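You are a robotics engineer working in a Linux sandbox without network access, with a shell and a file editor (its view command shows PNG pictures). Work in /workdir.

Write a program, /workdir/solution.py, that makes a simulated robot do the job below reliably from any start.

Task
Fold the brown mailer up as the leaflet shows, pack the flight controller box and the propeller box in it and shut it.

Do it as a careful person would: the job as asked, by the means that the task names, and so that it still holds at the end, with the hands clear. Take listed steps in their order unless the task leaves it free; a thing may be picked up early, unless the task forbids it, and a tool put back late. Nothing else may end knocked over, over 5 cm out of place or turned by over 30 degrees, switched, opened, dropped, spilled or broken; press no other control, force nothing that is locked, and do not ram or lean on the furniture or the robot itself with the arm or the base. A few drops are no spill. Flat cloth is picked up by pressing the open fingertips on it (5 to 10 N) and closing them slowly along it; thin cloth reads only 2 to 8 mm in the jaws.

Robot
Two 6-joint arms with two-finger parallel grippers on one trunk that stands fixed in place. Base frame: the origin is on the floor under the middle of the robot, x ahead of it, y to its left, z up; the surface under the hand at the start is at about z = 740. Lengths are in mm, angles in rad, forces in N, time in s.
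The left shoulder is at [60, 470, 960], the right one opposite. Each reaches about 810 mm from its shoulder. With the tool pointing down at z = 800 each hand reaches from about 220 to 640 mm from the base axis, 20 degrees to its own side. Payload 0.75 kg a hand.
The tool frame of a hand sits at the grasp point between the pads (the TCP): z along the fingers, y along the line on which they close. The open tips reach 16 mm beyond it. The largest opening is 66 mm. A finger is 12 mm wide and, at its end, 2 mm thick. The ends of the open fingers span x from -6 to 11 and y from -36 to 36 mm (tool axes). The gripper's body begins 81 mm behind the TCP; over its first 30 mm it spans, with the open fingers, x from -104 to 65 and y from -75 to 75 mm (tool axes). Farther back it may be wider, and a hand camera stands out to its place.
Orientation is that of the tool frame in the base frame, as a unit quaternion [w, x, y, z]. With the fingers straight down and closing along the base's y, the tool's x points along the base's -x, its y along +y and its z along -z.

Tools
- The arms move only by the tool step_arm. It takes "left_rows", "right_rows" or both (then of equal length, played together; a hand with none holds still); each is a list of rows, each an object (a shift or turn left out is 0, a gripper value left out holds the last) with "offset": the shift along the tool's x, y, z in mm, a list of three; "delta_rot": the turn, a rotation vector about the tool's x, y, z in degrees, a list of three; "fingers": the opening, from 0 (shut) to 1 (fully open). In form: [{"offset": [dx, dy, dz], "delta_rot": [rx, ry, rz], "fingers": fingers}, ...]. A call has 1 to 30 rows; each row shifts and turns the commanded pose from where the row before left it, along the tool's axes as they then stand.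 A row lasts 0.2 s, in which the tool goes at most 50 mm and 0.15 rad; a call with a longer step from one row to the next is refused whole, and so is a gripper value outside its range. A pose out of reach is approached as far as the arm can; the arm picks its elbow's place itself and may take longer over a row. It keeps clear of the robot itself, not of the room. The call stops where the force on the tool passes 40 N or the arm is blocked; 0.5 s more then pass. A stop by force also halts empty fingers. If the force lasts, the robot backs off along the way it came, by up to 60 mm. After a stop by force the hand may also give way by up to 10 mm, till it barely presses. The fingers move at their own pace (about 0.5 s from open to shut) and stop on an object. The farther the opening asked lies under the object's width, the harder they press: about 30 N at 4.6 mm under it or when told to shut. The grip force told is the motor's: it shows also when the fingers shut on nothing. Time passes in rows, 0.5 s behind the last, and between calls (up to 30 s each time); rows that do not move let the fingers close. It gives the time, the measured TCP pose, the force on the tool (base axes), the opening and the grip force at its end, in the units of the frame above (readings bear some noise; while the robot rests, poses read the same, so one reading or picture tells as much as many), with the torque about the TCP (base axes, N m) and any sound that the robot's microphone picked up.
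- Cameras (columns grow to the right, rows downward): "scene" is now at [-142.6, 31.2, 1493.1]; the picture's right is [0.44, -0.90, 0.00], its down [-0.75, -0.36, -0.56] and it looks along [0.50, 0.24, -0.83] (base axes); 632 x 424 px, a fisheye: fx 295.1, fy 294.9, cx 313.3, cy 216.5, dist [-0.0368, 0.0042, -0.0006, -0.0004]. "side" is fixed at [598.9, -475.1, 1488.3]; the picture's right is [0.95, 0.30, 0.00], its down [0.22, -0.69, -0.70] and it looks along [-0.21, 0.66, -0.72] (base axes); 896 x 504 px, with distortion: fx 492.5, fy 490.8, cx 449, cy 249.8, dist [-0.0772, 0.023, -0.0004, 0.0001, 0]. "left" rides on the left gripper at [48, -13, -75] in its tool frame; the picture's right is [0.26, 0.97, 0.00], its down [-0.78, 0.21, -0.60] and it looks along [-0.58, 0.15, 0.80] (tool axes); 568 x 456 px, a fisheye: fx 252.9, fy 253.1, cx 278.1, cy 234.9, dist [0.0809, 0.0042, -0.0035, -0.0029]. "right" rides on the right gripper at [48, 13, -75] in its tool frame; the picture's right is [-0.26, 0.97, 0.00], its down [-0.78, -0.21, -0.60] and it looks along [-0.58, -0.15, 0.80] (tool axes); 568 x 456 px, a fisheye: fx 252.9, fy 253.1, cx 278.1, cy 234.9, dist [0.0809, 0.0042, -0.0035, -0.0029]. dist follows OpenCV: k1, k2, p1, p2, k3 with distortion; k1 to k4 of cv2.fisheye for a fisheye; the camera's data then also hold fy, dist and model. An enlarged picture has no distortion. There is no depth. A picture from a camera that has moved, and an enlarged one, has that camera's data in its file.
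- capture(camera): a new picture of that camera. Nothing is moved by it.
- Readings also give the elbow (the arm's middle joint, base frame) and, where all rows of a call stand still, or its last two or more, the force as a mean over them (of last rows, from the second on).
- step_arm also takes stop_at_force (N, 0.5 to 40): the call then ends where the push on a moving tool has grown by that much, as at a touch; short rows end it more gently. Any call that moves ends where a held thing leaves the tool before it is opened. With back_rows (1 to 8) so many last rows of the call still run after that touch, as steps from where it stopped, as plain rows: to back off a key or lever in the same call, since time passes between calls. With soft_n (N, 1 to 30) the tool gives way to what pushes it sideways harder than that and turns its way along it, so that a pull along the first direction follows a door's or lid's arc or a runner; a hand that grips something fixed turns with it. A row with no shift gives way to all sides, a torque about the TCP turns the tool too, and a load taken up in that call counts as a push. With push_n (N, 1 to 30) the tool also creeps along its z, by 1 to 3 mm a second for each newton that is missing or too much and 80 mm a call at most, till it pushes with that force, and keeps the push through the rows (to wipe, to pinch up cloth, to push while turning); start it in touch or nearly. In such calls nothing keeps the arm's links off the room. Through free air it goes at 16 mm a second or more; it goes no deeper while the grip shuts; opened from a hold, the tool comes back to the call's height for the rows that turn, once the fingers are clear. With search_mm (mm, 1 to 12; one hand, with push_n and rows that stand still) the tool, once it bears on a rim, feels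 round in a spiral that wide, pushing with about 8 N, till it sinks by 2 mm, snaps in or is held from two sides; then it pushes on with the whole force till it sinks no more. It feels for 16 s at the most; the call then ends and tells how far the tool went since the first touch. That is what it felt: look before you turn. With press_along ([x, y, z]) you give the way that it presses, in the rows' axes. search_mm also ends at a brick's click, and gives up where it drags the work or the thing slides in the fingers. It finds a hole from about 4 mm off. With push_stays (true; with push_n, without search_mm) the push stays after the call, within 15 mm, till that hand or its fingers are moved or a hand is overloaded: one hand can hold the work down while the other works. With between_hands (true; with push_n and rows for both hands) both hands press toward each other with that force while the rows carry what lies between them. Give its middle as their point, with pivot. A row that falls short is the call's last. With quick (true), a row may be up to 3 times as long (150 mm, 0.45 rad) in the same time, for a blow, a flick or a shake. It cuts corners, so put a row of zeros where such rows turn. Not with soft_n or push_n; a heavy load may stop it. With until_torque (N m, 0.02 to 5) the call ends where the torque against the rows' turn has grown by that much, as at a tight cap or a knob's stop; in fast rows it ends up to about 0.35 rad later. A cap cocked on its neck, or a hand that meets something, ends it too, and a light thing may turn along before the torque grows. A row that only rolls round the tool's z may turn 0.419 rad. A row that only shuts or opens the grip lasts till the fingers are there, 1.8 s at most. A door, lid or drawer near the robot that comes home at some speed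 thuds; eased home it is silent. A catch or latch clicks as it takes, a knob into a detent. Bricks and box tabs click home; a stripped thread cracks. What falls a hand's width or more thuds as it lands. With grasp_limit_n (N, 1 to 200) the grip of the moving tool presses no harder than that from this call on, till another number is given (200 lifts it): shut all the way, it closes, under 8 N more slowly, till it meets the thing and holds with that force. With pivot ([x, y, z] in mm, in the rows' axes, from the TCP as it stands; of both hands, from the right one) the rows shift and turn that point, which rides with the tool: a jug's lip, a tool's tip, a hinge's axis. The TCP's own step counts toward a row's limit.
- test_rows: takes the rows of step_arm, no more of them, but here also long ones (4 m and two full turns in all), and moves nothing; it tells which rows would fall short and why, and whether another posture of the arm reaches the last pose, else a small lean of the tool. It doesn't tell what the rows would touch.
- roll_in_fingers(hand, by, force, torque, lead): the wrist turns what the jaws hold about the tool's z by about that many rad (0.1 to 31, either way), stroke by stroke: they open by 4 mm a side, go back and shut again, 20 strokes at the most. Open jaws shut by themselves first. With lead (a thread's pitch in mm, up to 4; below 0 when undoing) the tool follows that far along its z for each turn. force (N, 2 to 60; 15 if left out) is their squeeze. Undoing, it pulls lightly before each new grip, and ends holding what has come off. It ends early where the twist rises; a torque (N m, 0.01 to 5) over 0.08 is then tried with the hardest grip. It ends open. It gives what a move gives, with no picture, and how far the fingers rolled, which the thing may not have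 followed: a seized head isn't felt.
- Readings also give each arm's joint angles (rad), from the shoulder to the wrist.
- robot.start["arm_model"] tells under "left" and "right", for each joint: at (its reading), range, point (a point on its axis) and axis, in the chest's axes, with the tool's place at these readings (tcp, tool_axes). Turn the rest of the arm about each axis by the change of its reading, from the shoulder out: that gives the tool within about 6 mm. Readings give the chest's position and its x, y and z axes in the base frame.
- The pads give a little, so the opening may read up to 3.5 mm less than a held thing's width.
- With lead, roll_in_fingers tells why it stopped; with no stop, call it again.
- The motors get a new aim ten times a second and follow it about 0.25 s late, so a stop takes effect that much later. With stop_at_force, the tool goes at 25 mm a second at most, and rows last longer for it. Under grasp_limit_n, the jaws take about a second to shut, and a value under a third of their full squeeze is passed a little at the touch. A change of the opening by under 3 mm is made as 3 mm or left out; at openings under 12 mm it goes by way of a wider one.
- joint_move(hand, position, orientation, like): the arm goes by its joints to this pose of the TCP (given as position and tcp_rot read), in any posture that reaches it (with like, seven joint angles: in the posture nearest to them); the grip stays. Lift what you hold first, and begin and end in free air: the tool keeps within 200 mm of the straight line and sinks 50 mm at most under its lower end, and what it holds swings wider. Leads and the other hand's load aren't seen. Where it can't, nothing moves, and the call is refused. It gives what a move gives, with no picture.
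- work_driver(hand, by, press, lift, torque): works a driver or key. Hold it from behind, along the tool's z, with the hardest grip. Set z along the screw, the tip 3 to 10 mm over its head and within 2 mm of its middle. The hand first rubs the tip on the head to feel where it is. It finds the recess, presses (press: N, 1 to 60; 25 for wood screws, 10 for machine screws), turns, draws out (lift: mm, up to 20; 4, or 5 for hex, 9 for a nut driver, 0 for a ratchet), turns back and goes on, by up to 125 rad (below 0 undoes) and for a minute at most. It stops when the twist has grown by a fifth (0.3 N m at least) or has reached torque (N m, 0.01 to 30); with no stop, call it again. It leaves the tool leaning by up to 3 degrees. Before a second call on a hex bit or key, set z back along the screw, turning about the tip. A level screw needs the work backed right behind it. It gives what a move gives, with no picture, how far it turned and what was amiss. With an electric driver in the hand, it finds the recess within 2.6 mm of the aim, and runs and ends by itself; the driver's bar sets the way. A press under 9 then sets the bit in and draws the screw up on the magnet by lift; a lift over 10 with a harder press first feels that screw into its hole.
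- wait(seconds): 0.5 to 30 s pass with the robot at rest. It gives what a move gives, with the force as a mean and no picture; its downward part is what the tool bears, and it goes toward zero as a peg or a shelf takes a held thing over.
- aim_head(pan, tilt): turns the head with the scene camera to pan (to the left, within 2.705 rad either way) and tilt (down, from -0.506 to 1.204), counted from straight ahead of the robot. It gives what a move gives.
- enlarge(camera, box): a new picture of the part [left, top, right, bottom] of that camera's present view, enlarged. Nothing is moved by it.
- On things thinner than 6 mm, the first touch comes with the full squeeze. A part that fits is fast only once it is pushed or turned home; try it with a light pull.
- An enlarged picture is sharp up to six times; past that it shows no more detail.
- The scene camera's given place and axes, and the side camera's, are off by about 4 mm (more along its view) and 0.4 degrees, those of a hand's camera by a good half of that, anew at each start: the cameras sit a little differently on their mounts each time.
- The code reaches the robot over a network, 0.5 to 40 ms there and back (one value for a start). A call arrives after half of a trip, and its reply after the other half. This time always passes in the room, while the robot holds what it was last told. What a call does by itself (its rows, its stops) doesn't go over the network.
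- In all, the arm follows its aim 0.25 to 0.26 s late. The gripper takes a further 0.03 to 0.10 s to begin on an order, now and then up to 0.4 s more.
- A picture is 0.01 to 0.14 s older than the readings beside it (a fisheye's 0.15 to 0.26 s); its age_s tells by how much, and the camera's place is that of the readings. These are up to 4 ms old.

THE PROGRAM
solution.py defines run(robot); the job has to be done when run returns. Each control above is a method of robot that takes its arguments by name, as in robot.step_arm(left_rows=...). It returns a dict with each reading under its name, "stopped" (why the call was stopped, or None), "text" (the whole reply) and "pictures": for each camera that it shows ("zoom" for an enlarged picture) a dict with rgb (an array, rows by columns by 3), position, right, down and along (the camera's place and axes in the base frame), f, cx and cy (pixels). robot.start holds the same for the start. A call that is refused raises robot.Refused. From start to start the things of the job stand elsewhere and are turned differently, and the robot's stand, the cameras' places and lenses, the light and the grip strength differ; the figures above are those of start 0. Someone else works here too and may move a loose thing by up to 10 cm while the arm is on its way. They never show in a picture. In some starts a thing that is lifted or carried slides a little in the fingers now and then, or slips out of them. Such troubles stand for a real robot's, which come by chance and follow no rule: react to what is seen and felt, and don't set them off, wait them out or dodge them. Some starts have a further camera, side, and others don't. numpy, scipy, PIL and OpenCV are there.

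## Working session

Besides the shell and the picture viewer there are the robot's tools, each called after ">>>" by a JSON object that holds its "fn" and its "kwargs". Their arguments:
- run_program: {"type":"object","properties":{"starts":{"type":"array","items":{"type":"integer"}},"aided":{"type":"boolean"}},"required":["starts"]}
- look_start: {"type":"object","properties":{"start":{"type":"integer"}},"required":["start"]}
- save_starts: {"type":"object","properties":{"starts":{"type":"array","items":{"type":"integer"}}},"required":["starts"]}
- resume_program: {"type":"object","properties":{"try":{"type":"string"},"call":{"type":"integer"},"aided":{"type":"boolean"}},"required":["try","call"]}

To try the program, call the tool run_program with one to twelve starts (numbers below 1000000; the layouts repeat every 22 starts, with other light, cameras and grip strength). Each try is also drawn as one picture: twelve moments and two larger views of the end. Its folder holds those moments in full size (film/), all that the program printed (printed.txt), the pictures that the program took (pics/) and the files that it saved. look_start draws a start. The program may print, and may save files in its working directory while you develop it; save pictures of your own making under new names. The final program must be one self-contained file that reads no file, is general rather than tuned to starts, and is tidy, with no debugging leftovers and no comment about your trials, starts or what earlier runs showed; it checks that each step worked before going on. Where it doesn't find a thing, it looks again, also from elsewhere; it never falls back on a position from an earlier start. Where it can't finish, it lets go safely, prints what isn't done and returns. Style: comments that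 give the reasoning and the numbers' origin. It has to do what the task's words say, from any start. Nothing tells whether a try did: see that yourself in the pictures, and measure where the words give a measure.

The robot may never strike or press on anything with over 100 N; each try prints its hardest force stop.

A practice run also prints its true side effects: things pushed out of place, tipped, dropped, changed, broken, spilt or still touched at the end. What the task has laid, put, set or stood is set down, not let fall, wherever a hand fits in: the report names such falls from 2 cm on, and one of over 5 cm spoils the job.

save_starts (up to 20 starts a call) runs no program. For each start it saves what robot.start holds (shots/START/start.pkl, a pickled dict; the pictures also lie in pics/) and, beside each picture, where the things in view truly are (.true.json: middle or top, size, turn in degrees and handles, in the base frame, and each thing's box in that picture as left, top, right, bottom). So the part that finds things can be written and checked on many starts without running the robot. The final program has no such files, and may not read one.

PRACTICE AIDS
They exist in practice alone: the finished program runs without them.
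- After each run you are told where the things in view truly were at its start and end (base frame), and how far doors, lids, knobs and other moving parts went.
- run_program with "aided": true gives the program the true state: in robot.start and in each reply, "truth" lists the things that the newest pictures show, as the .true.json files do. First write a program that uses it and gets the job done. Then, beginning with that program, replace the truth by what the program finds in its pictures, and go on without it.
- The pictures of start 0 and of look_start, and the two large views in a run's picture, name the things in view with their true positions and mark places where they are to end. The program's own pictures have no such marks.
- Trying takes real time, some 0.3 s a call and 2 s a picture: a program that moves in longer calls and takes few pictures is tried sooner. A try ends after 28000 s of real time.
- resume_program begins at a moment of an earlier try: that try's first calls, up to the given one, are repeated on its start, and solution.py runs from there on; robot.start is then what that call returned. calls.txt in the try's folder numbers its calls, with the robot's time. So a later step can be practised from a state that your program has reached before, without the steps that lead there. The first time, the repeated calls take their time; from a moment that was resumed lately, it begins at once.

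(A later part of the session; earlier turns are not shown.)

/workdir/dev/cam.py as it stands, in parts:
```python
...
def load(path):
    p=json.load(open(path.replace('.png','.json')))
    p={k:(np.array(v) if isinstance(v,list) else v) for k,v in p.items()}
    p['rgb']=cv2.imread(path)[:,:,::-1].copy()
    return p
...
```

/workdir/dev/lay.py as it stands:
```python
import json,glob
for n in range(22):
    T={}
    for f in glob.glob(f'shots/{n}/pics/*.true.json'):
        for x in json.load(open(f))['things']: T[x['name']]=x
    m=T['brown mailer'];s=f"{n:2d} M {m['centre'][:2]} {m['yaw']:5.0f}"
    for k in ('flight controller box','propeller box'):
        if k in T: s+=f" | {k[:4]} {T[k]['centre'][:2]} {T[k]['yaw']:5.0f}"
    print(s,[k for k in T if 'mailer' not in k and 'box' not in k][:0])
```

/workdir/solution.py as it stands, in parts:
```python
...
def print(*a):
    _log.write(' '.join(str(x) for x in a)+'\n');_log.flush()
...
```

```bash
cd /workdir; cat src/c_card.py src/d_eyes.py src/e_fold.py
```

```text
# ---------------------------------------------------------------------------------------------
# The mailer. Its frame has the origin on the table under the middle of the base, x to the right,
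# y toward the lid and z up. The outlines were measured in enlarged pictures of the flat blank.
# ---------------------------------------------------------------------------------------------
CARD = 2.8                                  # thickness; the creases lie in its middle
WALL_Y, EAR_X, SIDE_X, WING_X = 56.5, 90.0, 93.3, 82.3     # creases on the flat blank
LID_Y, FLAP_Y, TOP_X, INNER_X = 119.4, 229.0, 156.4, 163.1
EAR_END, INNER_END, WING_END, FLAP_END = 142.5, 224.0, 136.0, 286.0
HEIGHT = LID_Y - WALL_Y


class Panel:
    """A flat piece of the blank: the panel that it hangs on, its crease and its outline."""

    def __init__(self, parent, crease_at, outward, outline):
        self.parent, self.pivot = parent, vec(*crease_at, CARD / 2)
        self.axis = np.cross(vec(*outward, 0), Z)       # a positive turn folds it up and inward
        self.outline = np.array(outline, float)


def blank():
    def mirrored(half):
        return half + [(-x, y) for x, y in reversed(half)]

    panels = {
        "base": Panel(None, (0, 0), (0, 0), mirrored([(SIDE_X, -WALL_Y), (SIDE_X, WALL_Y)])),
        "front": Panel("base", (0, -WALL_Y), (0, -1), mirrored(
            [(3, -109.9), (7, -112.4), (10, -LID_Y), (EAR_X, -LID_Y), (EAR_X, -WALL_Y)])),
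        "back": Panel("base", (0, WALL_Y), (0, 1), mirrored([(EAR_X, WALL_Y), (EAR_X, LID_Y)])),
        "lid": Panel("back", (0, LID_Y), (0, 1), mirrored([(WING_X, LID_Y), (WING_X, FLAP_Y)])),
        "flap": Panel("lid", (0, FLAP_Y), (0, 1), mirrored(
            [(77.5, FLAP_Y), (77.5, 262), (75.7, 271), (70.5, 279), (62.7, 284), (53.5, FLAP_END)])),
    }
    ear = [(EAR_X, 59.8), (138.5, 59.8), (EAR_END, 64), (EAR_END, 101.7), (117, 115.8), (EAR_X, 117.5)]
    inner = [(INNER_X, 54), (INNER_END, 51.2), (INNER_END, 40), (227.3, 38), (227.3, 20), (INNER_END, 18.5)]
    wing = [(WING_X, 122.5), (92, 124), (102, 129.5), (115, 141), (127, 155), (WING_END, 168.5),
            (WING_END, 203.5), (WING_X, 222.5)]
    for side, s in (("left", -1), ("right", 1)):
        def add(name, parent, x, outline):
            panels[f"{side} {name}"] = Panel(parent, (s * x, 0), (s, 0), [(s * u, v) for u, v in outline])

        add("front ear", "front", EAR_X, [(x, -y) for x, y in ear])
        add("back ear", "back", EAR_X, ear)
        add("outer", "base", SIDE_X, [(SIDE_X, -58), (TOP_X, -58), (TOP_X, 58), (SIDE_X, 58)])
        add("top", side + " outer", TOP_X, [(TOP_X, -54.2), (INNER_X, -54.2), (INNER_X, 54.2), (TOP_X, 54.2)])
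        add("inner", side + " top", INNER_X, inner + [(x, -y) for x, y in reversed(inner)])
        add("wing", "lid", WING_X, wing)
    return panels


PANELS = blank()
CREASES = [name for name in PANELS if name != "base"]


def carried_by(name):
    return [name] + [far for child in CREASES if PANELS[child].parent == name for far in carried_by(child)]


CARRIED = {name: carried_by(name) for name in CREASES}      # the panels that turn with each crease


class Mailer:
    """Where the mailer lies and how far each crease is folded."""

    def __init__(self, x, y, heading, angles=None):
        self.origin, self.heading = vec(x, y, TABLE), heading   # heading: where its x axis points
        self.angles = dict.fromkeys(CREASES, 0.0) | (angles or {})

    @property
    def axes(self):
        return about(Z, self.heading)

    def local(self, place):
        return self.axes.T @ (place - self.origin)

    def pose(self, place, axes, gap=None, force=(0, 0, 0)):
        """A waypoint that is given in the mailer's frame."""
        frame = self.axes
        return Pose(self.origin + frame @ place, frame @ axes, gap, frame @ np.array(force, float))

    def panel_frames(self):
        """For each panel the rotation and shift that take it from the flat blank to the base frame."""
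        frames = {"base": (self.axes, self.origin)}
        for name in CREASES:
            panel = PANELS[name]
            rotation, shift = frames[panel.parent]
            fold = about(panel.axis, self.angles[name])
            frames[name] = rotation @ fold, shift + rotation @ (panel.pivot - fold @ panel.pivot)
        return frames


# ---------------------------------------------------------------------------------------------
# Seeing. The mailer's outline is fitted to the edges in the pictures. While the blank lies flat it
# also serves as a target that calibrates the joints and the cameras' mounts.
# ---------------------------------------------------------------------------------------------
# Spread of the unknowns: per arm six joint zeros and the camera's mount (shift, turn), then the
# head camera's mount. The joint zeros make up the "2 to 6 degrees" of the robot's description.
ARM_SPREAD = np.r_[0.03, 0.01, 0.01, 0.07, 0.03, 0.07, [2.5] * 3, [0.003] * 3]
SETUP_SPREAD = np.r_[ARM_SPREAD, ARM_SPREAD, [5.0] * 3, [0.007] * 3]
PICTURE_SPREAD = np.r_[[0.3] * 3, [0.001] * 3]          # what is left unexplained in a single picture


class View:
    """A picture with its lens, and the pose that its camera truly had."""

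    def __init__(self, picture, arm=None, reading=None):
        self.picture, self.arm = picture, arm
        self.q = arm.read_joints(reading) if arm else None
        self.read_tool = arm.read_pose(reading) if arm else None
        self.rgb = gaussian_filter(picture["rgb"].astype(np.float32), (0.7, 0.7, 0))
        self.warmth = self.rgb[..., 0] - self.rgb[..., 2]      # the card is orange, the room grey
        self.light = self.rgb.mean(axis=2)
        self.columns = slice(24, 30) if arm is None else slice(0, 12) if arm.side < 0 else slice(12, 24)

    def locate(self, setup, slack=np.zeros(6)):
        """Set the camera's pose; returns how it moves (shift, turn) with each unknown of the setup."""
        told = self.picture
        place, axes = np.array(told["position"]), np.array([told["right"], told["down"], told["along"]]).T
        own = setup[self.columns]
        if self.arm is None:
            place, axes, moves = place + own[:3], turn(own[3:]) @ axes, np.eye(6)
        else:
            read_tip, read_tool = self.read_tool
            tip, tool, jacobian, _ = self.arm.chain(self.q + own[:6])
            place = tip + tool @ (read_tool.T @ (place - read_tip) + own[6:9])
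            axes = tool @ turn(own[9:]) @ read_tool.T @ axes
            jacobian[:3] += np.cross(jacobian[3:].T, place - tip).T
            moves = np.hstack([jacobian, np.kron(np.eye(2), tool)])
        self.place, self.axes = place + slack[:3], turn(slack[3:]) @ axes
        return moves

    def project(self, points):
        told = self.picture
        x, y, z = np.moveaxis((points - self.place) @ self.axes, -1, 0)
        if told.get("model") == "fisheye":
            radius = np.hypot(x, y) + 1e-9
            angle = np.arctan2(radius, z)
            scale = angle * np.polyval(np.r_[told["dist"][::-1], 1], angle ** 2) / radius
        else:
            scale = 1 / np.maximum(z, 1e-3)
        return np.stack([told["cx"] + told["f"] * x * scale,
                         told["cy"] + told.get("fy", told["f"]) * y * scale], axis=-1)

    def shows(self, pixels, border=4):
        height, width = self.light.shape
        return np.all((pixels > border) & (pixels < vec(width, height) - 1 - border), axis=-1)

    @staticmethod
    def sample(image, pixels):
        return map_coordinates(image, [pixels[..., 1], pixels[..., 0]], order=1, mode="nearest")


def inside(outline, points, margin=0.0):
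    """Which points lie within the outline's convex hull, or up to `margin` outside it."""
    hull = cv2.convexHull(outline.astype(np.float32))[:, 0]
    sides = np.roll(hull, -1, axis=0) - hull
    normals = np.c_[sides[:, 1], -sides[:, 0]] / np.linalg.norm(sides, axis=1)[:, None]
    return (points @ normals.T - np.sum(hull * normals, axis=1)).max(axis=-1) < margin


def rim_points(panel, spacing=5.0):
    """Points along a panel's outline on the flat blank, with the direction out of the panel at each."""
    points, normals = [], []
    corners = panel.outline
    sense = np.sign(cv2.contourArea(corners.astype(np.float32), oriented=True))
    for a, b in zip(corners, np.roll(corners, -1, axis=0)):
        count = int(np.linalg.norm(b - a) / spacing) if np.linalg.norm(b - a) > 8 else 0
        for share in (np.arange(count) + 0.5) / max(count, 1):
            points.append(vec(*(a + share * (b - a)), CARD / 2))
            normals.append(sense * np.cross(unit(vec(*(b - a), 0)), Z))
    return np.array(points), np.array(normals)


RIMS = {name: rim_points(panel) for name, panel in PANELS.items()}


def depth_of_card(frames, eye, points):
    """For the ray from the eye through each point: at what multiple of that way it first meets card."""
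    nearest = np.full(len(points), np.inf)
    for name, (rotation, shift) in frames.items():
        start, rays = (eye - shift) @ rotation, (points - eye) @ rotation
        share = (CARD / 2 - start[2]) / (rays[:, 2] + 1e-12)
        hit = (share > 0) & inside(PANELS[name].outline, start[:2] + share[:, None] * rays[:, :2], 0.3)
        nearest = np.where(hit, np.minimum(nearest, share), nearest)
    return nearest


class Edges:
    """The parts of the mailer's outline that a view should show, and where the picture has them."""

    def __init__(self, mailer, view, names=PANELS):
        frames = mailer.panel_frames()
        owner, points, outward, across = [], [], [], []
        for name in names:
            rotation, shift = frames[name]
            owner += [name] * len(RIMS[name][0])
            points.append(RIMS[name][0] @ rotation.T + shift)
            outward.append(RIMS[name][1] @ rotation.T)
            across.append(np.tile(rotation[:, 2], (len(points[-1]), 1)))
        points, outward, across = map(np.vstack, (points, outward, across))
        # Of the two corners of a card's edge, the one that lies farther out is its silhouette.
        sight = points - view.place
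        distance = np.linalg.norm(sight, axis=1)
        out = np.cross(np.cross(outward, across), sight)
        out *= (np.sign(np.sum(out * outward, axis=1)) / np.linalg.norm(out, axis=1))[:, None]
        points = points + across * np.sign(np.sum(out * across, axis=1))[:, None] * CARD / 2
        # An edge shows if what lies just beyond it is the room, or other card well behind it.
        beyond = (depth_of_card(frames, view.place, points + 2.5 * out) - 1) * distance
        hidden = (depth_of_card(frames, view.place, points - 1.0 * out) - 1) * distance < -12
        pixels = view.project(points)
        keep = (beyond > 12) & ~hidden & view.shows(pixels)
        self.view, self.owner = view, np.array(owner)[keep]
        self.points, self.pixels, self.on_card = points[keep], pixels[keep], np.isfinite(beyond[keep])
        along = view.project(self.points + np.cross(outward, across)[keep]) - self.pixels
        normals = np.c_[along[:, 1], -along[:, 0]] / np.linalg.norm(along, axis=1)[:, None]
        outwards = np.sum(normals * (view.project(self.points + out[keep]) - self.pixels), axis=1)
        self.normals, self.scale = normals * np.sign(outwards)[:, None], np.abs(outwards)   # px per mm

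    def contrast(self, reach):
        """Edge strength across each edge point, every half pixel up to `reach` pixels either way, and
        whether the robot, which is nearly black, is in the way there."""
        steps = np.arange(-reach - 3, reach + 3.01, 0.5)
        probes = self.pixels[:, None] + steps[None, :, None] * self.normals[:, None]
        warmth, light = View.sample(self.view.warmth, probes), View.sample(self.view.light, probes)
        strength = warmth[:, 4:-8] - warmth[:, 8:-4]
        strength[self.on_card] = 1.5 * np.abs(light[:, 4:-8] - light[:, 8:-4])[self.on_card]
        dark = np.minimum(light[:, 12:], light[:, :-12]) < 45
        return steps[6:-6], strength * ~dark, dark

    def search(self, reach_mm):
        """The offset in pixels of the best edge near each point, and whether there is one."""
        reach = np.clip(reach_mm * self.scale, 2.5, 40)
        steps, strength, _ = self.contrast(int(np.ceil(reach.max(initial=3))))
        nearness = np.maximum(0, 1 - 0.35 * (steps / reach[:, None]) ** 2) * (np.abs(steps) <= reach[:, None])
        rows, best = np.arange(len(reach)), np.clip(np.argmax(strength * nearness, axis=1), 1, len(steps) - 2)
        before, peak, after = (strength[rows, best + k] for k in (-1, 0, 1))
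        fine = np.clip((before - after) / np.minimum(before - 2 * peak + after, -1e-6), -2, 2) / 4
        return steps[best] + fine, (peak > 9) & (peak >= before) & (peak >= after)


def fit(mailer, views, setup, setup_weight, spread, reaches):
    """Least-squares fit of the mailer, and of the setup if its weight (inverse covariance) is given, to
    the edges in the views. spread is how far off each of x, y, heading and the creases may be at first.
    Returns the mailer, the setup, its new weight and the share of the outline that was found."""
    start = np.r_[setup, mailer.origin[:2], mailer.heading, [mailer.angles[c] for c in CREASES],
                  np.zeros(6 * len(views))]
    first_slack = len(start) - 6 * len(views)
    prior = np.diag(np.r_[np.full(30, 1e-7), spread, np.tile(PICTURE_SPREAD, len(views))] ** -2.0)
    if setup_weight is not None:
        prior[:30, :30] = setup_weight
    state = start.copy()
    for reach in reaches:
        mailer = Mailer(*state[30:33], dict(zip(CREASES, state[33:first_slack])))
        frames, blocks, offsets, widths, tally = mailer.panel_frames(), [], [], [], []
        for k, view in enumerate(views):
            slack = slice(first_slack + 6 * k, first_slack + 6 * k + 6)
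            moves = view.locate(state[:30], state[slack])
            edges = Edges(mailer, view)
            offset, found = edges.search(reach)
            # pull: how the edge moves across itself in the picture as its point moves in space
            pull = np.stack([np.sum((view.project(edges.points + 0.1 * axis) - edges.pixels) * edges.normals, axis=1)
                             for axis in (X, Y, Z)], axis=1) / 0.1
            block = np.zeros((len(pull), len(state)))
            block[:, slack] = -np.hstack([pull, np.cross(edges.points - view.place, pull)])
            block[:, view.columns] = block[:, slack] @ moves
            block[:, 30:32] = pull[:, :2]
            block[:, 32] = np.radians(np.cross(edges.points - mailer.origin, pull)[:, 2])
            for column, crease in enumerate(CREASES, 33):
                rotation, shift = frames[crease]
                lever = edges.points - (rotation @ PANELS[crease].pivot + shift)
                swing = np.radians(np.cross(lever, pull) @ (rotation @ PANELS[crease].axis))
                block[:, column] = swing * np.isin(edges.owner, CARRIED[crease])
            blocks.append(block[found])
            offsets.append(offset[found])
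            widths.append(np.maximum(0.6, reach * edges.scale[found] / 5))
            clear = ~edges.contrast(1)[2].any(axis=1) & ~edges.on_card
            tally.append((found & (np.abs(offset) < 1 + edges.scale))[clear])
        block, offset, width = np.vstack(blocks), np.concatenate(offsets), np.concatenate(widths)
        change = np.zeros(len(state))
        for _ in range(6):                  # Cauchy weights keep false edges from pulling
            weight = 1 / (width ** 2 + (offset - block @ change) ** 2) / 2
            normal = prior + (block.T * weight) @ block
            change = np.linalg.solve(normal, prior @ (start - state) + block.T @ (weight * offset))
        state = state + change
    mailer = Mailer(*state[30:33], dict(zip(CREASES, state[33:first_slack])))
    tally = np.concatenate(tally)
    return mailer, state[:30], np.linalg.inv(np.linalg.inv(normal)[:30, :30]), tally.sum() / (len(tally) + 10)


class Folder:
    """The folding steps. Places are written for the right hand; the left hand mirrors them."""

    def __init__(self, hands, eyes):
        self.hands, self.eyes = hands, eyes
        self.left, self.right = hands.left, hands.right

    @property
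    def mailer(self):
        return self.eyes.mailer

    def at(self, arm, place, stance, gap=0.0, force=(0, 0, 0), finger=0):
        """A waypoint. stance is (azimuth, lean, spin) as in attitude(). With finger = +1 or -1,
        place is that of the fingertip on that side of the tool's y axis, not of the middle between the two."""
        mirror = vec(arm.side, 1, 1)
        axes = attitude(*stance) if isinstance(stance, tuple) else stance
        place = np.array(place, float) - finger * axes[:, 1] * gap / 2
        axes = mirror[:, None] * axes * vec(1, arm.side, 1)
        return self.mailer.pose(place * mirror, axes, gap, np.array(force, float) * mirror)

    def tip(self, arm, finger=0):
        """Where the hand, or one fingertip, truly is, in the terms of at()."""
        place, axes = self.hands.where(arm)
        mirror = vec(arm.side, 1, 1)
        return self.mailer.local(place + finger * arm.side * axes[:, 1] * self.hands.gap(arm) / 2) * mirror

    def go(self, arm, path, step=32.0, free=False):
        return self.hands.move({arm: path}, step, trim=[arm] if free else [])

    def hold(self, arm, x, y, stance, newtons=20, brace=(0, 0, 0)):
        """Press the card down with shut fingers, which hover over the spot."""
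        self.go(arm, [self.at(arm, (x, y, CARD + 12), stance)], 16, free=True)
        self.go(arm, [self.at(arm, (x, y, CARD + 1), stance, force=(0, 0, -8))], 5)
        touch = self.tip(arm)
        if abs(touch[2] - CARD - 1) > 5:
            raise Trouble("the holding hand did not come down on the card")
        self.go(arm, [self.at(arm, touch, stance, force=vec(0, 0, -newtons) + brace)])

    def pry(self, arm, crease, outward, reach, stance, degrees):
        """Raise a panel that lies flat. No finger gets under it, so one fingertip stands on the table,
        pushes against the panel's edge and takes it along by friction on an arc about the crease."""
        finger = np.sign(attitude(*stance)[:, 1] @ outward)

        def pose(radius, angle, force, lift=0.0):
            along = outward * cos(angle) + Z * sin(angle)
            return self.at(arm, crease + radius * along + lift * Z, stance, 30, force, finger)

        self.go(arm, [pose(reach + 6, 0, 0 * Z, 11)], 16, free=True)
        self.go(arm, [pose(reach + 6, 0, -4 * Z)], 4)
        floor = self.tip(arm, finger)[2]
        trace("floor", self.tip(arm, finger))
        crease = vec(crease[0], crease[1], floor)
        self.go(arm, [pose(reach + 6, 0, -2 * Z - 2 * outward), pose(reach, 0, -2 * Z - 8 * outward)], 3)
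        trace("edge", self.tip(arm, finger))
        radius = (self.tip(arm, finger) - crease) @ outward
        arc = [pose(radius, a, -6 * (outward * cos(a) + Z * sin(a)) * min(1, (degrees + 8 - a) / 20) + Z)
               for a in np.r_[0, 3, np.arange(8, degrees + 1, 6.0)]]
        self.go(arm, arc, 7)
        trace("pried", self.tip(arm, finger))

    def fold_back_wall(self):
        arm, holder = self.left, self.right
        steady, upright = (-75, 35, 30), (0, 20, -90)
        self.hands.move({holder: [self.at(holder, (70, -25, 130), steady), self.at(holder, (40, -20, 40), steady)],
                         arm: [self.at(arm, (150, 85, 130), upright, 30), self.at(arm, (140, 85, 40), upright, 30)]})
        self.hold(holder, 40, -20, steady)
        self.pry(arm, vec(EAR_X, 85, 0), X, EAR_END - EAR_X, upright, 38)
        check("pried")

        def under(angle, x=72, lift=0):
            stance = blend(angle, {0: (0, 60, -90), 25: (3, 71, -68), 60: (9, 77, -28), 100: (33, 63, 28),
                                   130: (55, 49, 50), 165: (60, 47, 51)})
            back = blend(angle, {0: (-4.5,), 45: (0,), 90: (7,), 165: (5,)})[0]
            place = vec(x, WALL_Y, lift) + about(X, angle) @ vec(0, 44, -back)
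            return self.at(arm, place, stance, OPEN, finger=-1)

        self.go(arm, [self.at(arm, (152, 90, 36), upright, 30, finger=-1), under(0, 158, 11)], 20, free=True)
        check("ear")
        self.go(arm, [under(0, 152), under(0, 100), under(0)], 10)
        check("under")
        self.go(arm, [under(a) for a in range(10, 61, 10)], 8)
        check("60")
        self.go(arm, [under(a) for a in range(70, 121, 10)], 8)
        check("120")
        self.go(holder, [self.at(holder, (40, -22, 15), steady), self.at(holder, (130, -70, 50), steady),
                         self.at(holder, (200, -70, 90), steady)])
        check("left")
        self.go(arm, [under(a) for a in range(128, 161, 8)], 8)
        self.hands.wait(4)
        check("160")
        self.go(arm, [under(a) for a in range(150, 79, -10)], 12)
        self.go(arm, [under(80, 190, 20)])
        check("out")
```

```bash
cd /workdir; cat dev/plan.py; cat dev/v1.py; cat dev/e4.py; cat dev/flat.py | head -120; cat dev/v.sh dev/mk.sh
```

```text
"""static clearance of a gripper pose, and search for stances"""
from ts import *
from ts import S
from scipy.spatial import ConvexHull
import cv2
A=np.array;X,Y,Z=np.eye(3)
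def grid(o,step=6):
    lo,hi=o.min(0),o.max(0);g=np.stack(np.meshgrid(np.arange(lo[0],hi[0],step*2),np.arange(lo[1],hi[1],step*2)),-1).reshape(-1,2)
    g=[p for p in g if cv2.pointPolygonTest(o.astype(np.float32),tuple(map(float,p)),False)>0]
    for a,b in zip(o,np.roll(o,-1,0)): g+=list(np.linspace(a,b,int(np.linalg.norm(b-a)/step)+2))
    return np.c_[A(g),np.full(len(g),1.4)]
PTS={n:grid(p.outline) for n,p in S.PANELS.items()}
def cloud(M):
    fr=M.panel_frames();return np.vstack([PTS[n]@fr[n][0].T+fr[n][1] for n in PTS])
def boxes(sg): return A([[[-24,-76,-115],[14,76,-90]],[[-42,-30,-150],[20,30,-115]],[[-118,-21,-156],[-63,21,-112]],[[-70,-12,-150],[-40,12,-130]],[[36,13*sg-14,-112],[65,13*sg+14,-85]],[[-30,-30,-246],[30,30,-150]]],float)
FV=A([(x,y,z) for z,xs,ys in((-14,(-10,8),(1.5,7)),(-58,(-28,21),(6,27)),(-69,(-32,24),(7.5,28)),(-92,(-24,14),(7.5,28))) for x in xs for y in ys],float)
FE=np.unique(ConvexHull(FV).equations.round(4),axis=0)
def corners(sg): return A([[b[i,0],b[j,1],b[k,2]] for b in boxes(sg) for i in(0,1) for j in(0,1) for k in(0,1)])
COR={s:corners(s) for s in(-1,1)};BOX={s:boxes(s) for s in(-1,1)}
def hand_points(arm,pose):
    P=[np.stack(np.meshgrid(*[np.linspace(b[0,i],b[1,i],int((b[1,i]-b[0,i])/18)+2) for i in range(3)]),-1).reshape(-1,3) for b in BOX[arm.side]]
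    for t in(-1,1): P.append((FV+[0,pose.gap/2,0])*[1,t,1]);P.append(A([[0,t*pose.gap/2,0]]))
    return np.vstack(P)@pose.axes.T+pose.place
def clear(arm,pose,pts):
    """joint margin, body clearance, finger shaft clearance"""
    q=arm.solve(pose.place,pose.axes)
    if q is None: return -1,-50,-50,None
    jm=min((q-S.JOINT_RANGE[:,0]).min(),((S.JOINT_RANGE[:,1]-q)*A([1,3,1,1,1,1])).min())
    L=(pts-pose.place)@pose.axes;L=L[(np.abs(L[:,1])<105)&(L[:,2]<5)&(L[:,0]<95)];B=BOX[arm.side]
    body=30;fing=30
    if len(L):
        d=np.maximum(B[None,:,0]-L[:,None],L[:,None]-B[None,:,1]);body=(np.linalg.norm(np.maximum(d,0),axis=2)+np.minimum(d.max(2),0)).min()
        K=L.copy();K[:,1]=np.abs(K[:,1])-pose.gap/2;fing=(K@FE[:,:3].T+FE[:,3]).max(1).min()
    C=COR[arm.side]@pose.axes.T+pose.place
    body=min(body,(C[:,2]-743-16*((C[:,1]<-160)|(C[:,1]>400))).min(),np.maximum(C[:,0]-150,C[:,2]-833).min())
    return jm,body,fing,q
def search(F,arm,items,gap=0,finger=0,other=None,fixed=False,n=1500,seed=0,fw=4,show=4,x0=None):
    """items: (place, angles); the stance runs linearly from first to last"""
    M=F.mailer;clouds=[]
    for p,ang in items:
        c=cloud(S.Mailer(M.origin[0],M.origin[1],M.heading,ang))
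        clouds.append(c if other is None else np.vstack([c,hand_points(F.hands.other(arm),other)]))
    T=np.linspace(0,1,len(items))
    def ev(x,v=False,cut=-1e9):
        sc=[]
        for t,(p,_),c in zip(T,items,clouds):
            st=tuple(x[:3]+(0 if fixed else t)*x[3:]);jm,b,f,q=clear(arm,F.at(arm,p,st,gap,finger=finger),c);sc.append(min(jm*100,b,f*fw+4,25))
            if v: print('     ',np.round(st),'jm %.2f body %.0f finger %.1f'%(jm,b,f),None if q is None else np.array2string(q,precision=2))
            if sc[-1]<cut: return sc[-1]
        return min(sc)+.05*np.mean(sc)-.004*np.abs(x[3:]).sum()*(not fixed)
    rng=np.random.default_rng(seed);pop=[]
    for i in range(n):
        x=np.r_[rng.uniform([-180,0,-180],[180,85,180]),rng.normal(size=3)*[30,15,30]] if x0 is None else A(x0)+rng.normal(size=6)*12
        pop.append((ev(x,cut=-25),x))
    pop.sort(key=lambda a:-a[0]);out=[]
    for s,x in pop[:show*2]:
        s=ev(x)
        for i in range(260):
            y=x+rng.normal(size=6)*(14 if i<100 else 4)*(rng.random(6)<.5);e=ev(y,cut=s-2)
            if e>s: s,x=e,y
        out.append((s,x))
    out.sort(key=lambda a:-a[0])
    for s,x in out[:show]: print('  score %.1f'%s,np.round(x[:3]),'' if fixed else np.round(x[:3]+x[3:]))
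    ev(out[0][1],True);return out[0][1]
def view(F,arm,items,stances,gap=0,finger=0,other=None):
    M=F.mailer
    for t,(p,ang) in zip(np.linspace(0,1,len(items)),items):
        c=cloud(S.Mailer(M.origin[0],M.origin[1],M.heading,ang))
        if other is not None: c=np.vstack([c,hand_points(F.hands.other(arm),other)])
        st=tuple(A(stances[0])*(1-t)+A(stances[-1])*t);jm,b,f,q=clear(arm,F.at(arm,p,st,gap,finger=finger),c)
        print('     ',np.round(p),np.round(st),'jm %.2f body %.0f finger %.1f'%(jm,b,f),None if q is None else np.array2string(q,precision=2))
from ts import *
from ts import S
import pickle
np.set_printoptions(linewidth=200)
for n in (6,7,10,21):
    D=pickle.load(open(f'/workdir/runs/022_start{n}/data.pkl','rb'));M=D['M'];H=S.Hands(types.SimpleNamespace(start=D['start']))
    m=S.Mailer(M[0][0],M[0][1],np.degrees(np.arctan2(M[1][1,0],M[1][0,0])))
    V=[S.View(d['pic'],getattr(H,d['h']),d['r']) for d in D['data']]
    def go(V):
        return S.fit(m,V,np.zeros(30),np.diag(S.SETUP_SPREAD**-2.),np.r_[5,5,1,[.01]*16],(25,16,10,6,4,2.5,2))
    t=time.time();m1,c,W,ok=go(V);print(n,round(time.time()-t,1),m.origin,m1.origin,round(m.heading,1),round(m1.heading,2),round(ok,2));print('  ',c[:24]*np.tile([1e3]*6+[1]*3+[1e3]*3,2))
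    rng=np.random.default_rng(0)
    for k in(3,5):
        E=[]
        for rep in range(3):
            sub=[v for a in(H.left,H.right) for v in rng.choice([v for v in V if v.arm is a],k,replace=False)]
            m2,c2,W2,ok2=go(sub)
            E+=[m2.local(v.arm.chain(v.q+c2[v.columns][:6])[0])-m1.local(v.arm.chain(v.q+c[v.columns][:6])[0]) for v in V]
        print('  k',k,'tip rms',np.sqrt(np.mean(np.square(E),0)),'max',np.abs(E).max(0),round(ok2,2))
def run(robot):
    b=Bot2(robot,watch=900);b.cap('scene');b.use_truth()
    Y=-83;dr=A([3.8,1.8,6.7])
    Zm=lambda t:b.zoom('scene',(70,-70,20),90,t)
    def g(t,r=40):
        t=np.radians(t);return (A([90+r*np.cos(t)+2*np.sin(t),Y,r*np.sin(t)+3])-dr,RY(30)@D0,0)
    b.go(right=[g(10,70),g(30,75)],speed=15,free=['right']);b.go(right=[g(5,65),g(10,45)],speed=15)
    import time
    for top,hold in ((92,0),(92,0),(92,10),(92,30),(92,60),(135,0),(135,30),(180,0),(180,30)):
        b.go(right=[g(t) for t in np.linspace(30,top,6)],speed=15,quiet=True)
        t0=time.time()
        for k in range(2):
            if hold>30*k: robot.wait(seconds=min(30,hold-30*k))
        print('real',round(time.time()-t0,1))
        Zm(f'push {top} {hold}')
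        b.go(right=[g(t) for t in np.linspace(top,20,6)],speed=15,quiet=True)
        Zm('rel')
    b.M=(np.zeros(3),np.eye(3))
    b.go(right=[((300,-100,900),RZ(0)@b.want['right'][1]),((300,-300,1000),DOWN)],left=[((330,200,900),b.want['left'][1]),((330,200,1000),DOWN)],free=HANDS)
    robot.aim_head(pan=0.3,tilt=0.8);cam=b.cap('scene');out=[]
    P=A([420,170,1100.]);v=P-cam['position'];v/=np.linalg.norm(v);z=np.cross(v,[0,0,1]);z/=np.linalg.norm(z)
    for x,f in ((v,1),(np.cross(z,v),1),(np.cross(z,v),0),(-v,1),(-v,0)):
        R=np.c_[x,np.cross(z,x),z]
        try: b.jump('left',P+60*z,R)
        except Exception as e: print(e);continue
        b.last=robot.step_arm(left_rows=[{'fingers':f}]*6)
        out.append((b.meas('left'),b.last['left_finger_gap'],b.zoom('scene',P-30*z,135)))
    pickle.dump(out,open('grip.pkl','wb'))
from scipy.optimize import least_squares
from scipy.ndimage import map_coordinates, gaussian_filter
HALF=[(0,-109.5),(7,-112.4),(10,-119.4),(90.5,-119.4),(90.5,-117.5),(117,-115.8),(142.5,-101.7),(142.5,-64),(138.5,-59.8),(137.5,-58),(157,-58),(157,-54.2),(224,-51.2),
      (224,-40),(227.3,-38),(227.3,-20),(224,-18.5),(224,18.5),(227.3,20),(227.3,38),(224,40),(224,51.2),(157,54.2),(157,58),(137.5,58),(138.5,59.8),(142.5,64),(142.5,101.7),(117,115.8),(90.5,117.5),(90.5,119.4),
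      (82.5,119.4),(82.5,122.5),(92,124),(102,129.5),(115,141),(127,155),(136,168.5),(136,203.5),(82.5,222.5),(82.5,229),(77.5,229),(77.5,262),(75.7,271),(70.5,279),(62.7,284),(53.5,286),(0,286)]
OUT=A(HALF+[(-x,y) for x,y in HALF[-2:0:-1]],float)
def outline_pts(step=6):
    P=[];T=[]
    for a,b in zip(OUT,np.roll(OUT,-1,0)):
        L=np.linalg.norm(b-a)
        if L<8: continue
        n=max(1,int(L/step))
        for t in (np.arange(n)+.5)/n: P.append(a+(b-a)*t);T.append((b-a)/L)
    P,T=A(P),A(T);return np.c_[P,np.full(len(P),2.8)],np.c_[T[:,1],-T[:,0],0*T[:,0]]
def fit_flat(pic,M,radii=(30,16,8,4,3)):
    """returns the pose (t,R) of the blank as this camera sees it (6 dof), rms, n"""
    rgb=pic['rgb'].astype(np.float32);S=gaussian_filter(rgb[...,0]-rgb[...,2],0.7);V=rgb.mean(2)
    X,N=outline_pts();t,R=M[0].copy(),M[1].copy();H,W=S.shape
    for rad in radii:
      for it in range(2):
        uv=project(pic,X@R.T+t);T3=np.c_[-N[:,1],N[:,0],N[:,2]]
        tg=project(pic,(X+T3)@R.T+t)-uv;n=np.c_[tg[:,1],-tg[:,0]];n/=np.linalg.norm(n,axis=1)[:,None]
        n*=np.sign(np.sum(n*(project(pic,(X+N)@R.T+t)-uv),1))[:,None]
        s=np.arange(-rad-4,rad+4.01,.5);G=uv[:,None]+s[None,:,None]*n[:,None]
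        pr=map_coordinates(S,[G[...,1],G[...,0]],order=1);pv=map_coordinates(V,[G[...,1],G[...,0]],order=1)
        g=pr[:,6:-10]-pr[:,10:-6];g=g*(pv[:,16:]>45)*(pr[:,:-16]>45)
        k=np.argmax(g*(1-.3*(s[8:-8]/rad)**2),1);i=np.arange(len(k));kk=np.clip(k,1,g.shape[1]-2)
        a,b_,c=g[i,kk-1],g[i,kk],g[i,kk+1];d=s[8:-8][kk]+.25*np.clip((a-c)/np.minimum(a-2*b_+c,-1e-6),-2,2)
        ok=(g[i,k]>18)&(uv[:,0]>4)&(uv[:,0]<W-5)&(uv[:,1]>4)&(uv[:,1]<H-5)
        if ok.sum()<20: return None
        tgt=(uv+d[:,None]*n)[ok];c0=pic['position']
        def pose(x):
            Q=Rot.from_rotvec(x[:3]).as_matrix();return Q@(t-c0)+c0+x[3:],Q@R
        def f(x):
            tt,RR=pose(x);return np.r_[np.sum((project(pic,X[ok]@RR.T+tt)-tgt)*n[ok],1),x[:3]*10,x[3:]*(rad/60)]
        r=least_squares(f,np.zeros(6),loss='cauchy',f_scale=max(.5,rad/6),x_scale=[.01]*3+[3]*3);t,R=pose(r.x)
    e=np.abs(r.fun[:-6]);return (t,R),np.median(e),int((e<1).sum())
#!/bin/bash
# montage of zoom pictures of the newest run: v.sh cols scale [first] [count]
cd /workdir; d=$(ls -dt runs/*/ | head -1); cd $d/pics
python3 /workdir/dev/mont.py /workdir/view/a.png $1 $2 $(ls *zoom.png | tail -n +${3:-1} | head -${4:-99}); echo $d; date; cat $(find /workdir/$d -name log.txt)
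#!/bin/bash
cd /workdir; cat dev/lib.py "$@" > solution.py; python3 -m py_compile solution.py && date
```

View /workdir/start0/pics/000_scene.png

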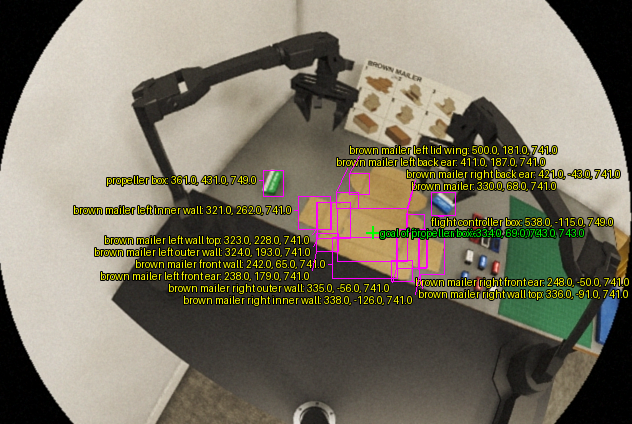

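View /workdir/start0/pics/000_side.png

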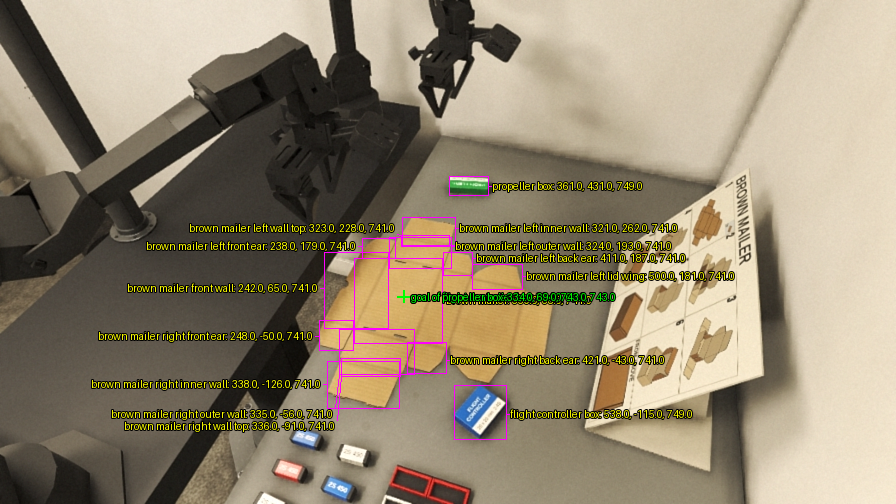

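```bash
cd /workdir; grep -n "def zoom" -A22 dev/lib.py; grep -n "WATCH\|Timer\|def print" dev/lib.py dev/lib2.py; cat dev/mont.py; python3 dev/lay.py; cat shots/3/pics/000_scene.true.json | head -c 1500; ls runs/022_start6 runs/022_start6/pics | head -30
```

```text
85:    def zoom(s,c,p=(0,0,30),half=150,tag=''):
86-        cam=s.cams[c];P=s.W(p);u,v=project(cam,P);k=half*cam['f']/np.linalg.norm(P-cam['position'])
87-        H,W_=cam['rgb'].shape[:2];kx=k*(W_/H if c=='side' else 1)
88-        r=s.r.enlarge(camera=c,box=[int(max(0,u-kx)),int(max(0,v-k)),int(min(W_,u+kx)),int(min(H,v+k))]);s.truth(r,tag);return r['pictures']['zoom']
89-    def truth(s,r,tag=''):
90-        t=r.get('truth')
91-        if not t: return
92-        t=t['things'] if isinstance(t,dict) else t
93-        out=[];s.ang=getattr(s,'ang',{});s.ang.update({x['name'][13:]:x['now'] for x in t if 'now' in x})
94-        for x in t:
95-            n=x['name']
96-            if n=='brown mailer': s.true_m=x;out.insert(0,f"M{x['centre']} y{x['yaw']} t{x['tilt']}")
97-            elif 'now' in x and abs(x['now'])>0.9: out.append(''.join(w[0] for w in n.split()[2:]).upper()+f"={x['now']:.0f}")
98-        d={x['name'][13:]:x for x in t}
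99-        for side in ('left','right'):
100-            if side+' outer wall' not in d and side+' wall top' in d:
101-                v=A(d[side+' wall top']['pivot'])-A(s.true_m['centre']);a=np.radians(s.true_m['yaw']);x=abs(v[0]*np.cos(a)+v[1]*np.sin(a))-93.3
102-                if v[2]>2: out.append(f"{side[0].upper()}OW~{np.degrees(np.arctan2(v[2],x)):.0f}")
103-        print(' T',tag,' '.join(out))
104-    def use_truth(s):
105-        a=s.true_m['yaw'];c=s.true_m['centre'];s.M=(A([c[0],c[1],740.]),RZ(a))
106-# tool orientation in the mailer frame: D0 = fingers down, closing along mailer x, hand camera toward the front (-y)
107-D0=RZ(90)@DOWN
dev/lib.py:7:    t=threading.Timer(sec,lambda:os._exit(3));t.daemon=True;t.start()
dev/lib.py:9:def print(*a):
import sys,cv2,numpy as np
def mont(files,cols,out,scale=1.0,labels=None):
    ims=[cv2.imread(f) if isinstance(f,str) else f for f in files]
    ims=[cv2.resize(i,None,fx=scale,fy=scale,interpolation=cv2.INTER_AREA if scale<1 else cv2.INTER_CUBIC) for i in ims]
    h=max(i.shape[0] for i in ims);w=max(i.shape[1] for i in ims)
    rows=(len(ims)+cols-1)//cols
    M=np.zeros((rows*h,cols*w,3),np.uint8)
    for k,i in enumerate(ims):
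        r,c=divmod(k,cols);M[r*h:r*h+i.shape[0],c*w:c*w+i.shape[1]]=i
        lab=labels[k] if labels else (files[k].split('/')[-1] if isinstance(files[k],str) else str(k))
        cv2.putText(M,str(lab),(c*w+4,r*h+16),cv2.FONT_HERSHEY_SIMPLEX,0.5,(0,255,255),1,cv2.LINE_AA)
    cv2.imwrite(out,M)
if __name__=='__main__':
    mont(sys.argv[4:],int(sys.argv[2]),sys.argv[1],float(sys.argv[3]))
 0 M [330.0, 68.0]   -88 | flig [538.0, -115.0]    69 | prop [361.0, 431.0]  -167 []
 1 M [406.0, 91.0]   -28 | flig [396.0, -130.0]   136 | prop [310.0, 434.0]    49 []
 2 M [376.0, 186.0]   -94 | flig [406.0, -139.0]   172 | prop [543.0, 394.0]   -69 []
 3 M [392.0, 135.0]   -87 | flig [451.0, -175.0]  -166 | prop [396.0, 494.0]     2 []
 4 M [362.0, 172.0]   -64 | flig [419.0, -143.0]    70 | prop [406.0, 508.0]   -49 []
 5 M [362.0, 214.0]   -67 | flig [316.0, -116.0]    43 | prop [320.0, 500.0]   -87 []
 6 M [368.0, 106.0]  -114 | flig [422.0, -150.0]    59 | prop [417.0, 437.0]   -55 []
 7 M [339.0, 153.0]   -92 | flig [507.0, -133.0]     0 | prop [360.0, 479.0]     1 []
 8 M [355.0, 134.0]   -79 | flig [349.0, -163.0]    75 | prop [530.0, 399.0]   -17 []
 9 M [384.0, 177.0]   -46 | flig [392.0, -68.0]   -66 | prop [307.0, 442.0]    31 []
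10 M [332.0, 104.0]   -94 | flig [411.0, -163.0]   106 | prop [289.0, 433.0]   -72 []
11 M [361.0, 127.0]  -120 | flig [368.0, -125.0]   122 | prop [300.0, 499.0]   129 []
12 M [391.0, 174.0]  -132 | flig [316.0, -163.0]   -32 | prop [366.0, 424.0]   163 []
13 M [352.0, 108.0]  -111 | flig [400.0, -145.0]   100 | prop [335.0, 379.0]  -175 []
14 M [329.0, 149.0]   -62 | flig [305.0, -109.0]    17 | prop [367.0, 506.0]   -17 []
15 M [373.0, 161.0]   -71 | flig [300.0, -116.0]   -42 | prop [361.0, 454.0]   -14 []
16 M [372.0, 79.0]   -61 | flig [295.0, -166.0]  -104 | prop [341.0, 465.0]    19 []
17 M [360.0, 110.0]  -112 | flig [398.0, -146.0]   117 | prop [283.0, 364.0]   -66 []
18 M [399.0, 131.0]   -45 | flig [331.0, -158.0]  -141 | prop [350.0, 441.0]  -125 []
19 M [328.0, 109.0]  -121 | flig [388.0, -170.0]   -22 | prop [324.0, 376.0]   -22 []
20 M [407.0, 248.0]  -168 | flig [350.0, -111.0]  -147 | prop [356.0, 465.0]  -125 []
21 M [344.0, 130.0]   -83 | flig [377.0, -171.0]  -123 | prop [488.0, 363.0]    87 []
{"time_s": 0.0, "things": [{"name": "brown mailer", "centre": [392.0, 135.0, 741.0], "size": [186.0, 113.0, 3.0], "yaw": -87.0, "tilt": 0, "foot_top_z": [740.0, 743.0], "box": [210, 281, 272, 324]}, {"name": "flight controller box", "centre": [451.0, -175.0, 749.0], "size": [68.0, 52.0, 18.0], "yaw": -166.0, "tilt": 0, "foot_top_z": [740.0, 758.0], "box": [324, 263, 347, 287]}, {"name": "brown mailer inside", "top": [396.0, 135.0, 743.0], "size": [142.0, 86.0], "yaw": -87.0}, {"name": "propeller box", "centre": [396.0, 494.0, 749.0], "size": [92.0, 40.0, 18.0], "yaw": 2.0, "tilt": 0, "foot_top_z": [740.0, 758.0], "box": [130, 289, 151, 319]}, {"name": "brown mailer right front ear", "centre": [311.0, 16.0, 741.0], "handles": [[315.0, -3.0, 741.0]], "moves": "turns",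 "axis": [-1.0, -0.04, 0.0], "pivot": [307.0, 41.0, 741.0], "now": -0.0, "shut_open": [90.0, 0.0], "box": [272, 311, 290, 331]}, {"name": "brown mailer right outer wall", "centre": [398.0, 10.0, 741.0], "moves": "turns", "axis": [-1.0, -0.04, 0.0], "pivot": [396.0, 42.0, 741.0], "now": -0.0, "shut_open": [90.0, 0.0], "box": [268, 280, 294, 314]}, {"name": "brown mailer right wall top", "centre": [399.0, -25.0, 741.0], "moves": "turns", "axis": [-1.0, -0.04, 0.0], "pivot": [399.0, -21.0, 741.0], "now": 0.0, "shut_open": [90.0, 0.0], "box": [288, 281, 295, 309]}, {"name": "brown mailer right inner wall", "centre": [401.0, -59.0, 741.0], "handles": [[402.0, -82.0, 741.0]], "moves": "turns", "axis": [-1.0, -0.04, 0.0],runs/022_start6:
calls.txt
data.pkl
film
film.png
log.txt
pics
printed.txt
rec.pkl
solution.py

runs/022_start6/pics:
000_left.json
000_left.png
000_right.json
000_right.png
000_scene.json
000_scene.png
000_side.json
000_side.png
005_left.json
005_left.png
008_left.json
008_left.png
012_left.json
012_left.png
015_left.json
015_left.png
019_left.json
019_left.png
```

```bash
cd /workdir; cat solution.py | tail -45; python3 - <<'E'
import pickle
s=pickle.load(open('shots/3/start.pkl','rb'))
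print(s.keys())
for k,p in s['pictures'].items(): print(k,{a:(b if a!='rgb' else b.shape) for a,b in p.items()})
E
```

```text
        return s.last
    def trim(s,h):
        """in free air the hand is where it is wanted but for the unknown offset of the command: take that offset up"""
        P,R=s.meas(h);P0,R0=s.want[h];Q=R@R0.T
        s.cmd[h]=(P+Q@(s.cmd[h][0]-P0),Q@s.cmd[h][1]);s.want[h]=(P,R);s.q[h]=ik(h,P,R,s.q[h])
    def show(s,h):
        P,R=s.meas(h);C,RC=s.want[h]
        print(f"  t{s.last['time_s']:.0f} {h[0]} at",s.L(P),'err',s.M[1].T@(P-C),'F',s.M[1].T@A(s.last[h+'_contact_force']),'gap',s.last[h+'_finger_gap'])
    def jump(s,h,p,R):
        Bot.jump(s,h,p,R);s.want[h]=s.cmd[h];s.q[h]=joints(s.last,h);s.play[h]*=0
    def fix(s,h,tag=''):
        """true minus read fingertip place, from the hand camera's view of the flat blank"""
        pic=s.cap(h);res=fit_flat(pic,s.M)
        if res is None: print('fix none');return np.zeros(3)
        (t,R),e,n=res;Q=s.M[1]@R.T;Pm,Rm=s.meas(h);d=s.M[1].T@(Q@(Pm-t)+s.M[0]-Pm)
        print('  fix',tag,h[0],d,np.degrees(s.M[1].T@Rot.from_matrix(Q).as_rotvec()),f'e{e:.2f} n{n} age',pic['age_s']);return d
def run(robot):
    b=Bot2(robot,watch=700);b.truth(robot.start);b.use_truth()
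    rng=np.random.default_rng(int(b.M[0][0]));data=[]
    M=b.M;b.M=(np.zeros(3),np.eye(3))
    park={'left':A([330,450,980.]),'right':A([300,-330,980.])}
    b.go(left=[(park['left'],DOWN,1)],right=[(park['right'],DOWN,1)])
    for h in HANDS:
        n=0
        for _ in range(4000):
            if n>=15: break
            P=M[0]+M[1]@A([rng.uniform(-150,150),rng.uniform(-60,120),rng.uniform(50,140)])
            d=P-shoulder(h);psi=np.degrees(np.arctan2(d[1],d[0]))
            R=RZ(psi)@RY(-rng.uniform(-10,50))@RX(rng.uniform(-30,30))@RZ(-psi+rng.uniform(-130,130))@DOWN
            if P[0]<290 or (P-130*R[:,2])[0]<290 or P[0]>520 or (P-115*R[:,2]-118*R[:,0])[2]<790 or (P-115*R[:,2]-118*R[:,0])[0]<230: continue
            look=P-90*R[:,2]+48*R[:,0];v=.8*R[:,2]-.58*R[:,0]
            if v[2]>-.3 or np.linalg.norm(look+v*(740-look[2])/v[2]-M[0]-M[1]@[0,40,0])>190: continue
            P0,R0=b.want[h];rv=Rot.from_matrix(R0.T@R).as_rotvec();q=b.q[h];ok=True
            for t in np.linspace(0,1,14):
                q1=ik(h,P0+(P-P0)*t,R0@Rot.from_rotvec(rv*t).as_matrix(),q)
                if not(reach_ok(q1,0.11) and q1[4]>0.25 and np.abs(q1-q).max()<1): ok=False;break
                q=q1
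            if not ok: continue
            n+=1
            for k in range(1+(n%3==0)):
                d=rng.normal(size=3);d*=k*9/np.linalg.norm(d)
                r=b.go(**{h:[(P+d,R)]},speed=6 if k else 36,wspeed=6.3,quiet=True);r=robot.wait(seconds=.6);r.pop('truth',0)
                data.append(dict(h=h,cmd=b.cmd[h],want=b.want[h],play=b.play[h].copy(),r=r,pic=b.cap(h)))
        b.jump(h,park[h],DOWN)
    pickle.dump(dict(data=data,M=M,start=robot.start),open('data.pkl','wb'))
dict_keys(['stopped', 'text', 'time_s', 'left_position', 'left_tcp_rot', 'left_contact_force', 'left_wrist_torque', 'left_finger_gap', 'left_finger_force', 'left_joint angles', 'left_elbow', 'right_position', 'right_tcp_rot', 'right_contact_force', 'right_wrist_torque', 'right_finger_gap', 'right_finger_force', 'right_joint angles', 'right_elbow', 'chest position', 'chest axes', 'head pan, tilt', 'pictures', 'arm_model'])
scene {'position': array([-123.2,  -13.5, 1513.3]), 'right': array([-0.1587, -0.9873,  0.    ]), 'down': array([-0.6543,  0.1052, -0.7489]), 'along': array([ 0.7394, -0.1189, -0.6627]), 'f': 295.1, 'cx': 313.3, 'cy': 216.5, 'fy': 294.9, 'dist': array([-0.0368,  0.0042, -0.0006, -0.0004]), 'model': 'fisheye', 'age_s': 0.229, 'rgb': (424, 632, 3)}
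right {'position': array([ 303.3,   18.1, 1036.8]), 'right': array([ 0.2469,  0.9688, -0.0228]), 'down': array([ 0.7848, -0.1862,  0.5911]), 'along': array([ 0.5685, -0.1638, -0.8062]), 'f': 252.9, 'cx': 278.1, 'cy': 234.9, 'fy': 253.1, 'dist': array([ 0.0809,  0.0042, -0.0035, -0.0029]), 'model': 'fisheye', 'age_s': 0.207, 'rgb': (456, 568, 3)}
left {'position': array([ 316.1,  316.5, 1090.2]), 'right': array([-0.2532,  0.9674,  0.0136]), 'down': array([0.7863, 0.1975, 0.5854]), 'along': array([ 0.5636,  0.1589, -0.8105]), 'f': 252.9, 'cx': 278.1, 'cy': 234.9, 'fy': 253.1, 'dist': array([ 0.0809,  0.0042, -0.0035, -0.0029]), 'model': 'fisheye', 'age_s': 0.19, 'rgb': (456, 568, 3)}
side {'position': array([ -28. , -453.3, 1413.9]), 'right': array([ 0.8202, -0.5721,  0.    ]), 'down': array([-0.3554, -0.5095, -0.7836]), 'along': array([ 0.4483,  0.6428, -0.6212]), 'f': 636.6, 'cx': 449.0, 'cy': 249.8, 'fy': 634.5, 'dist': array([-0.0772,  0.023 , -0.0004,  0.0001,  0.    ]), 'model': 'radial', 'age_s': 0.032, 'rgb': (504, 896, 3)}
```

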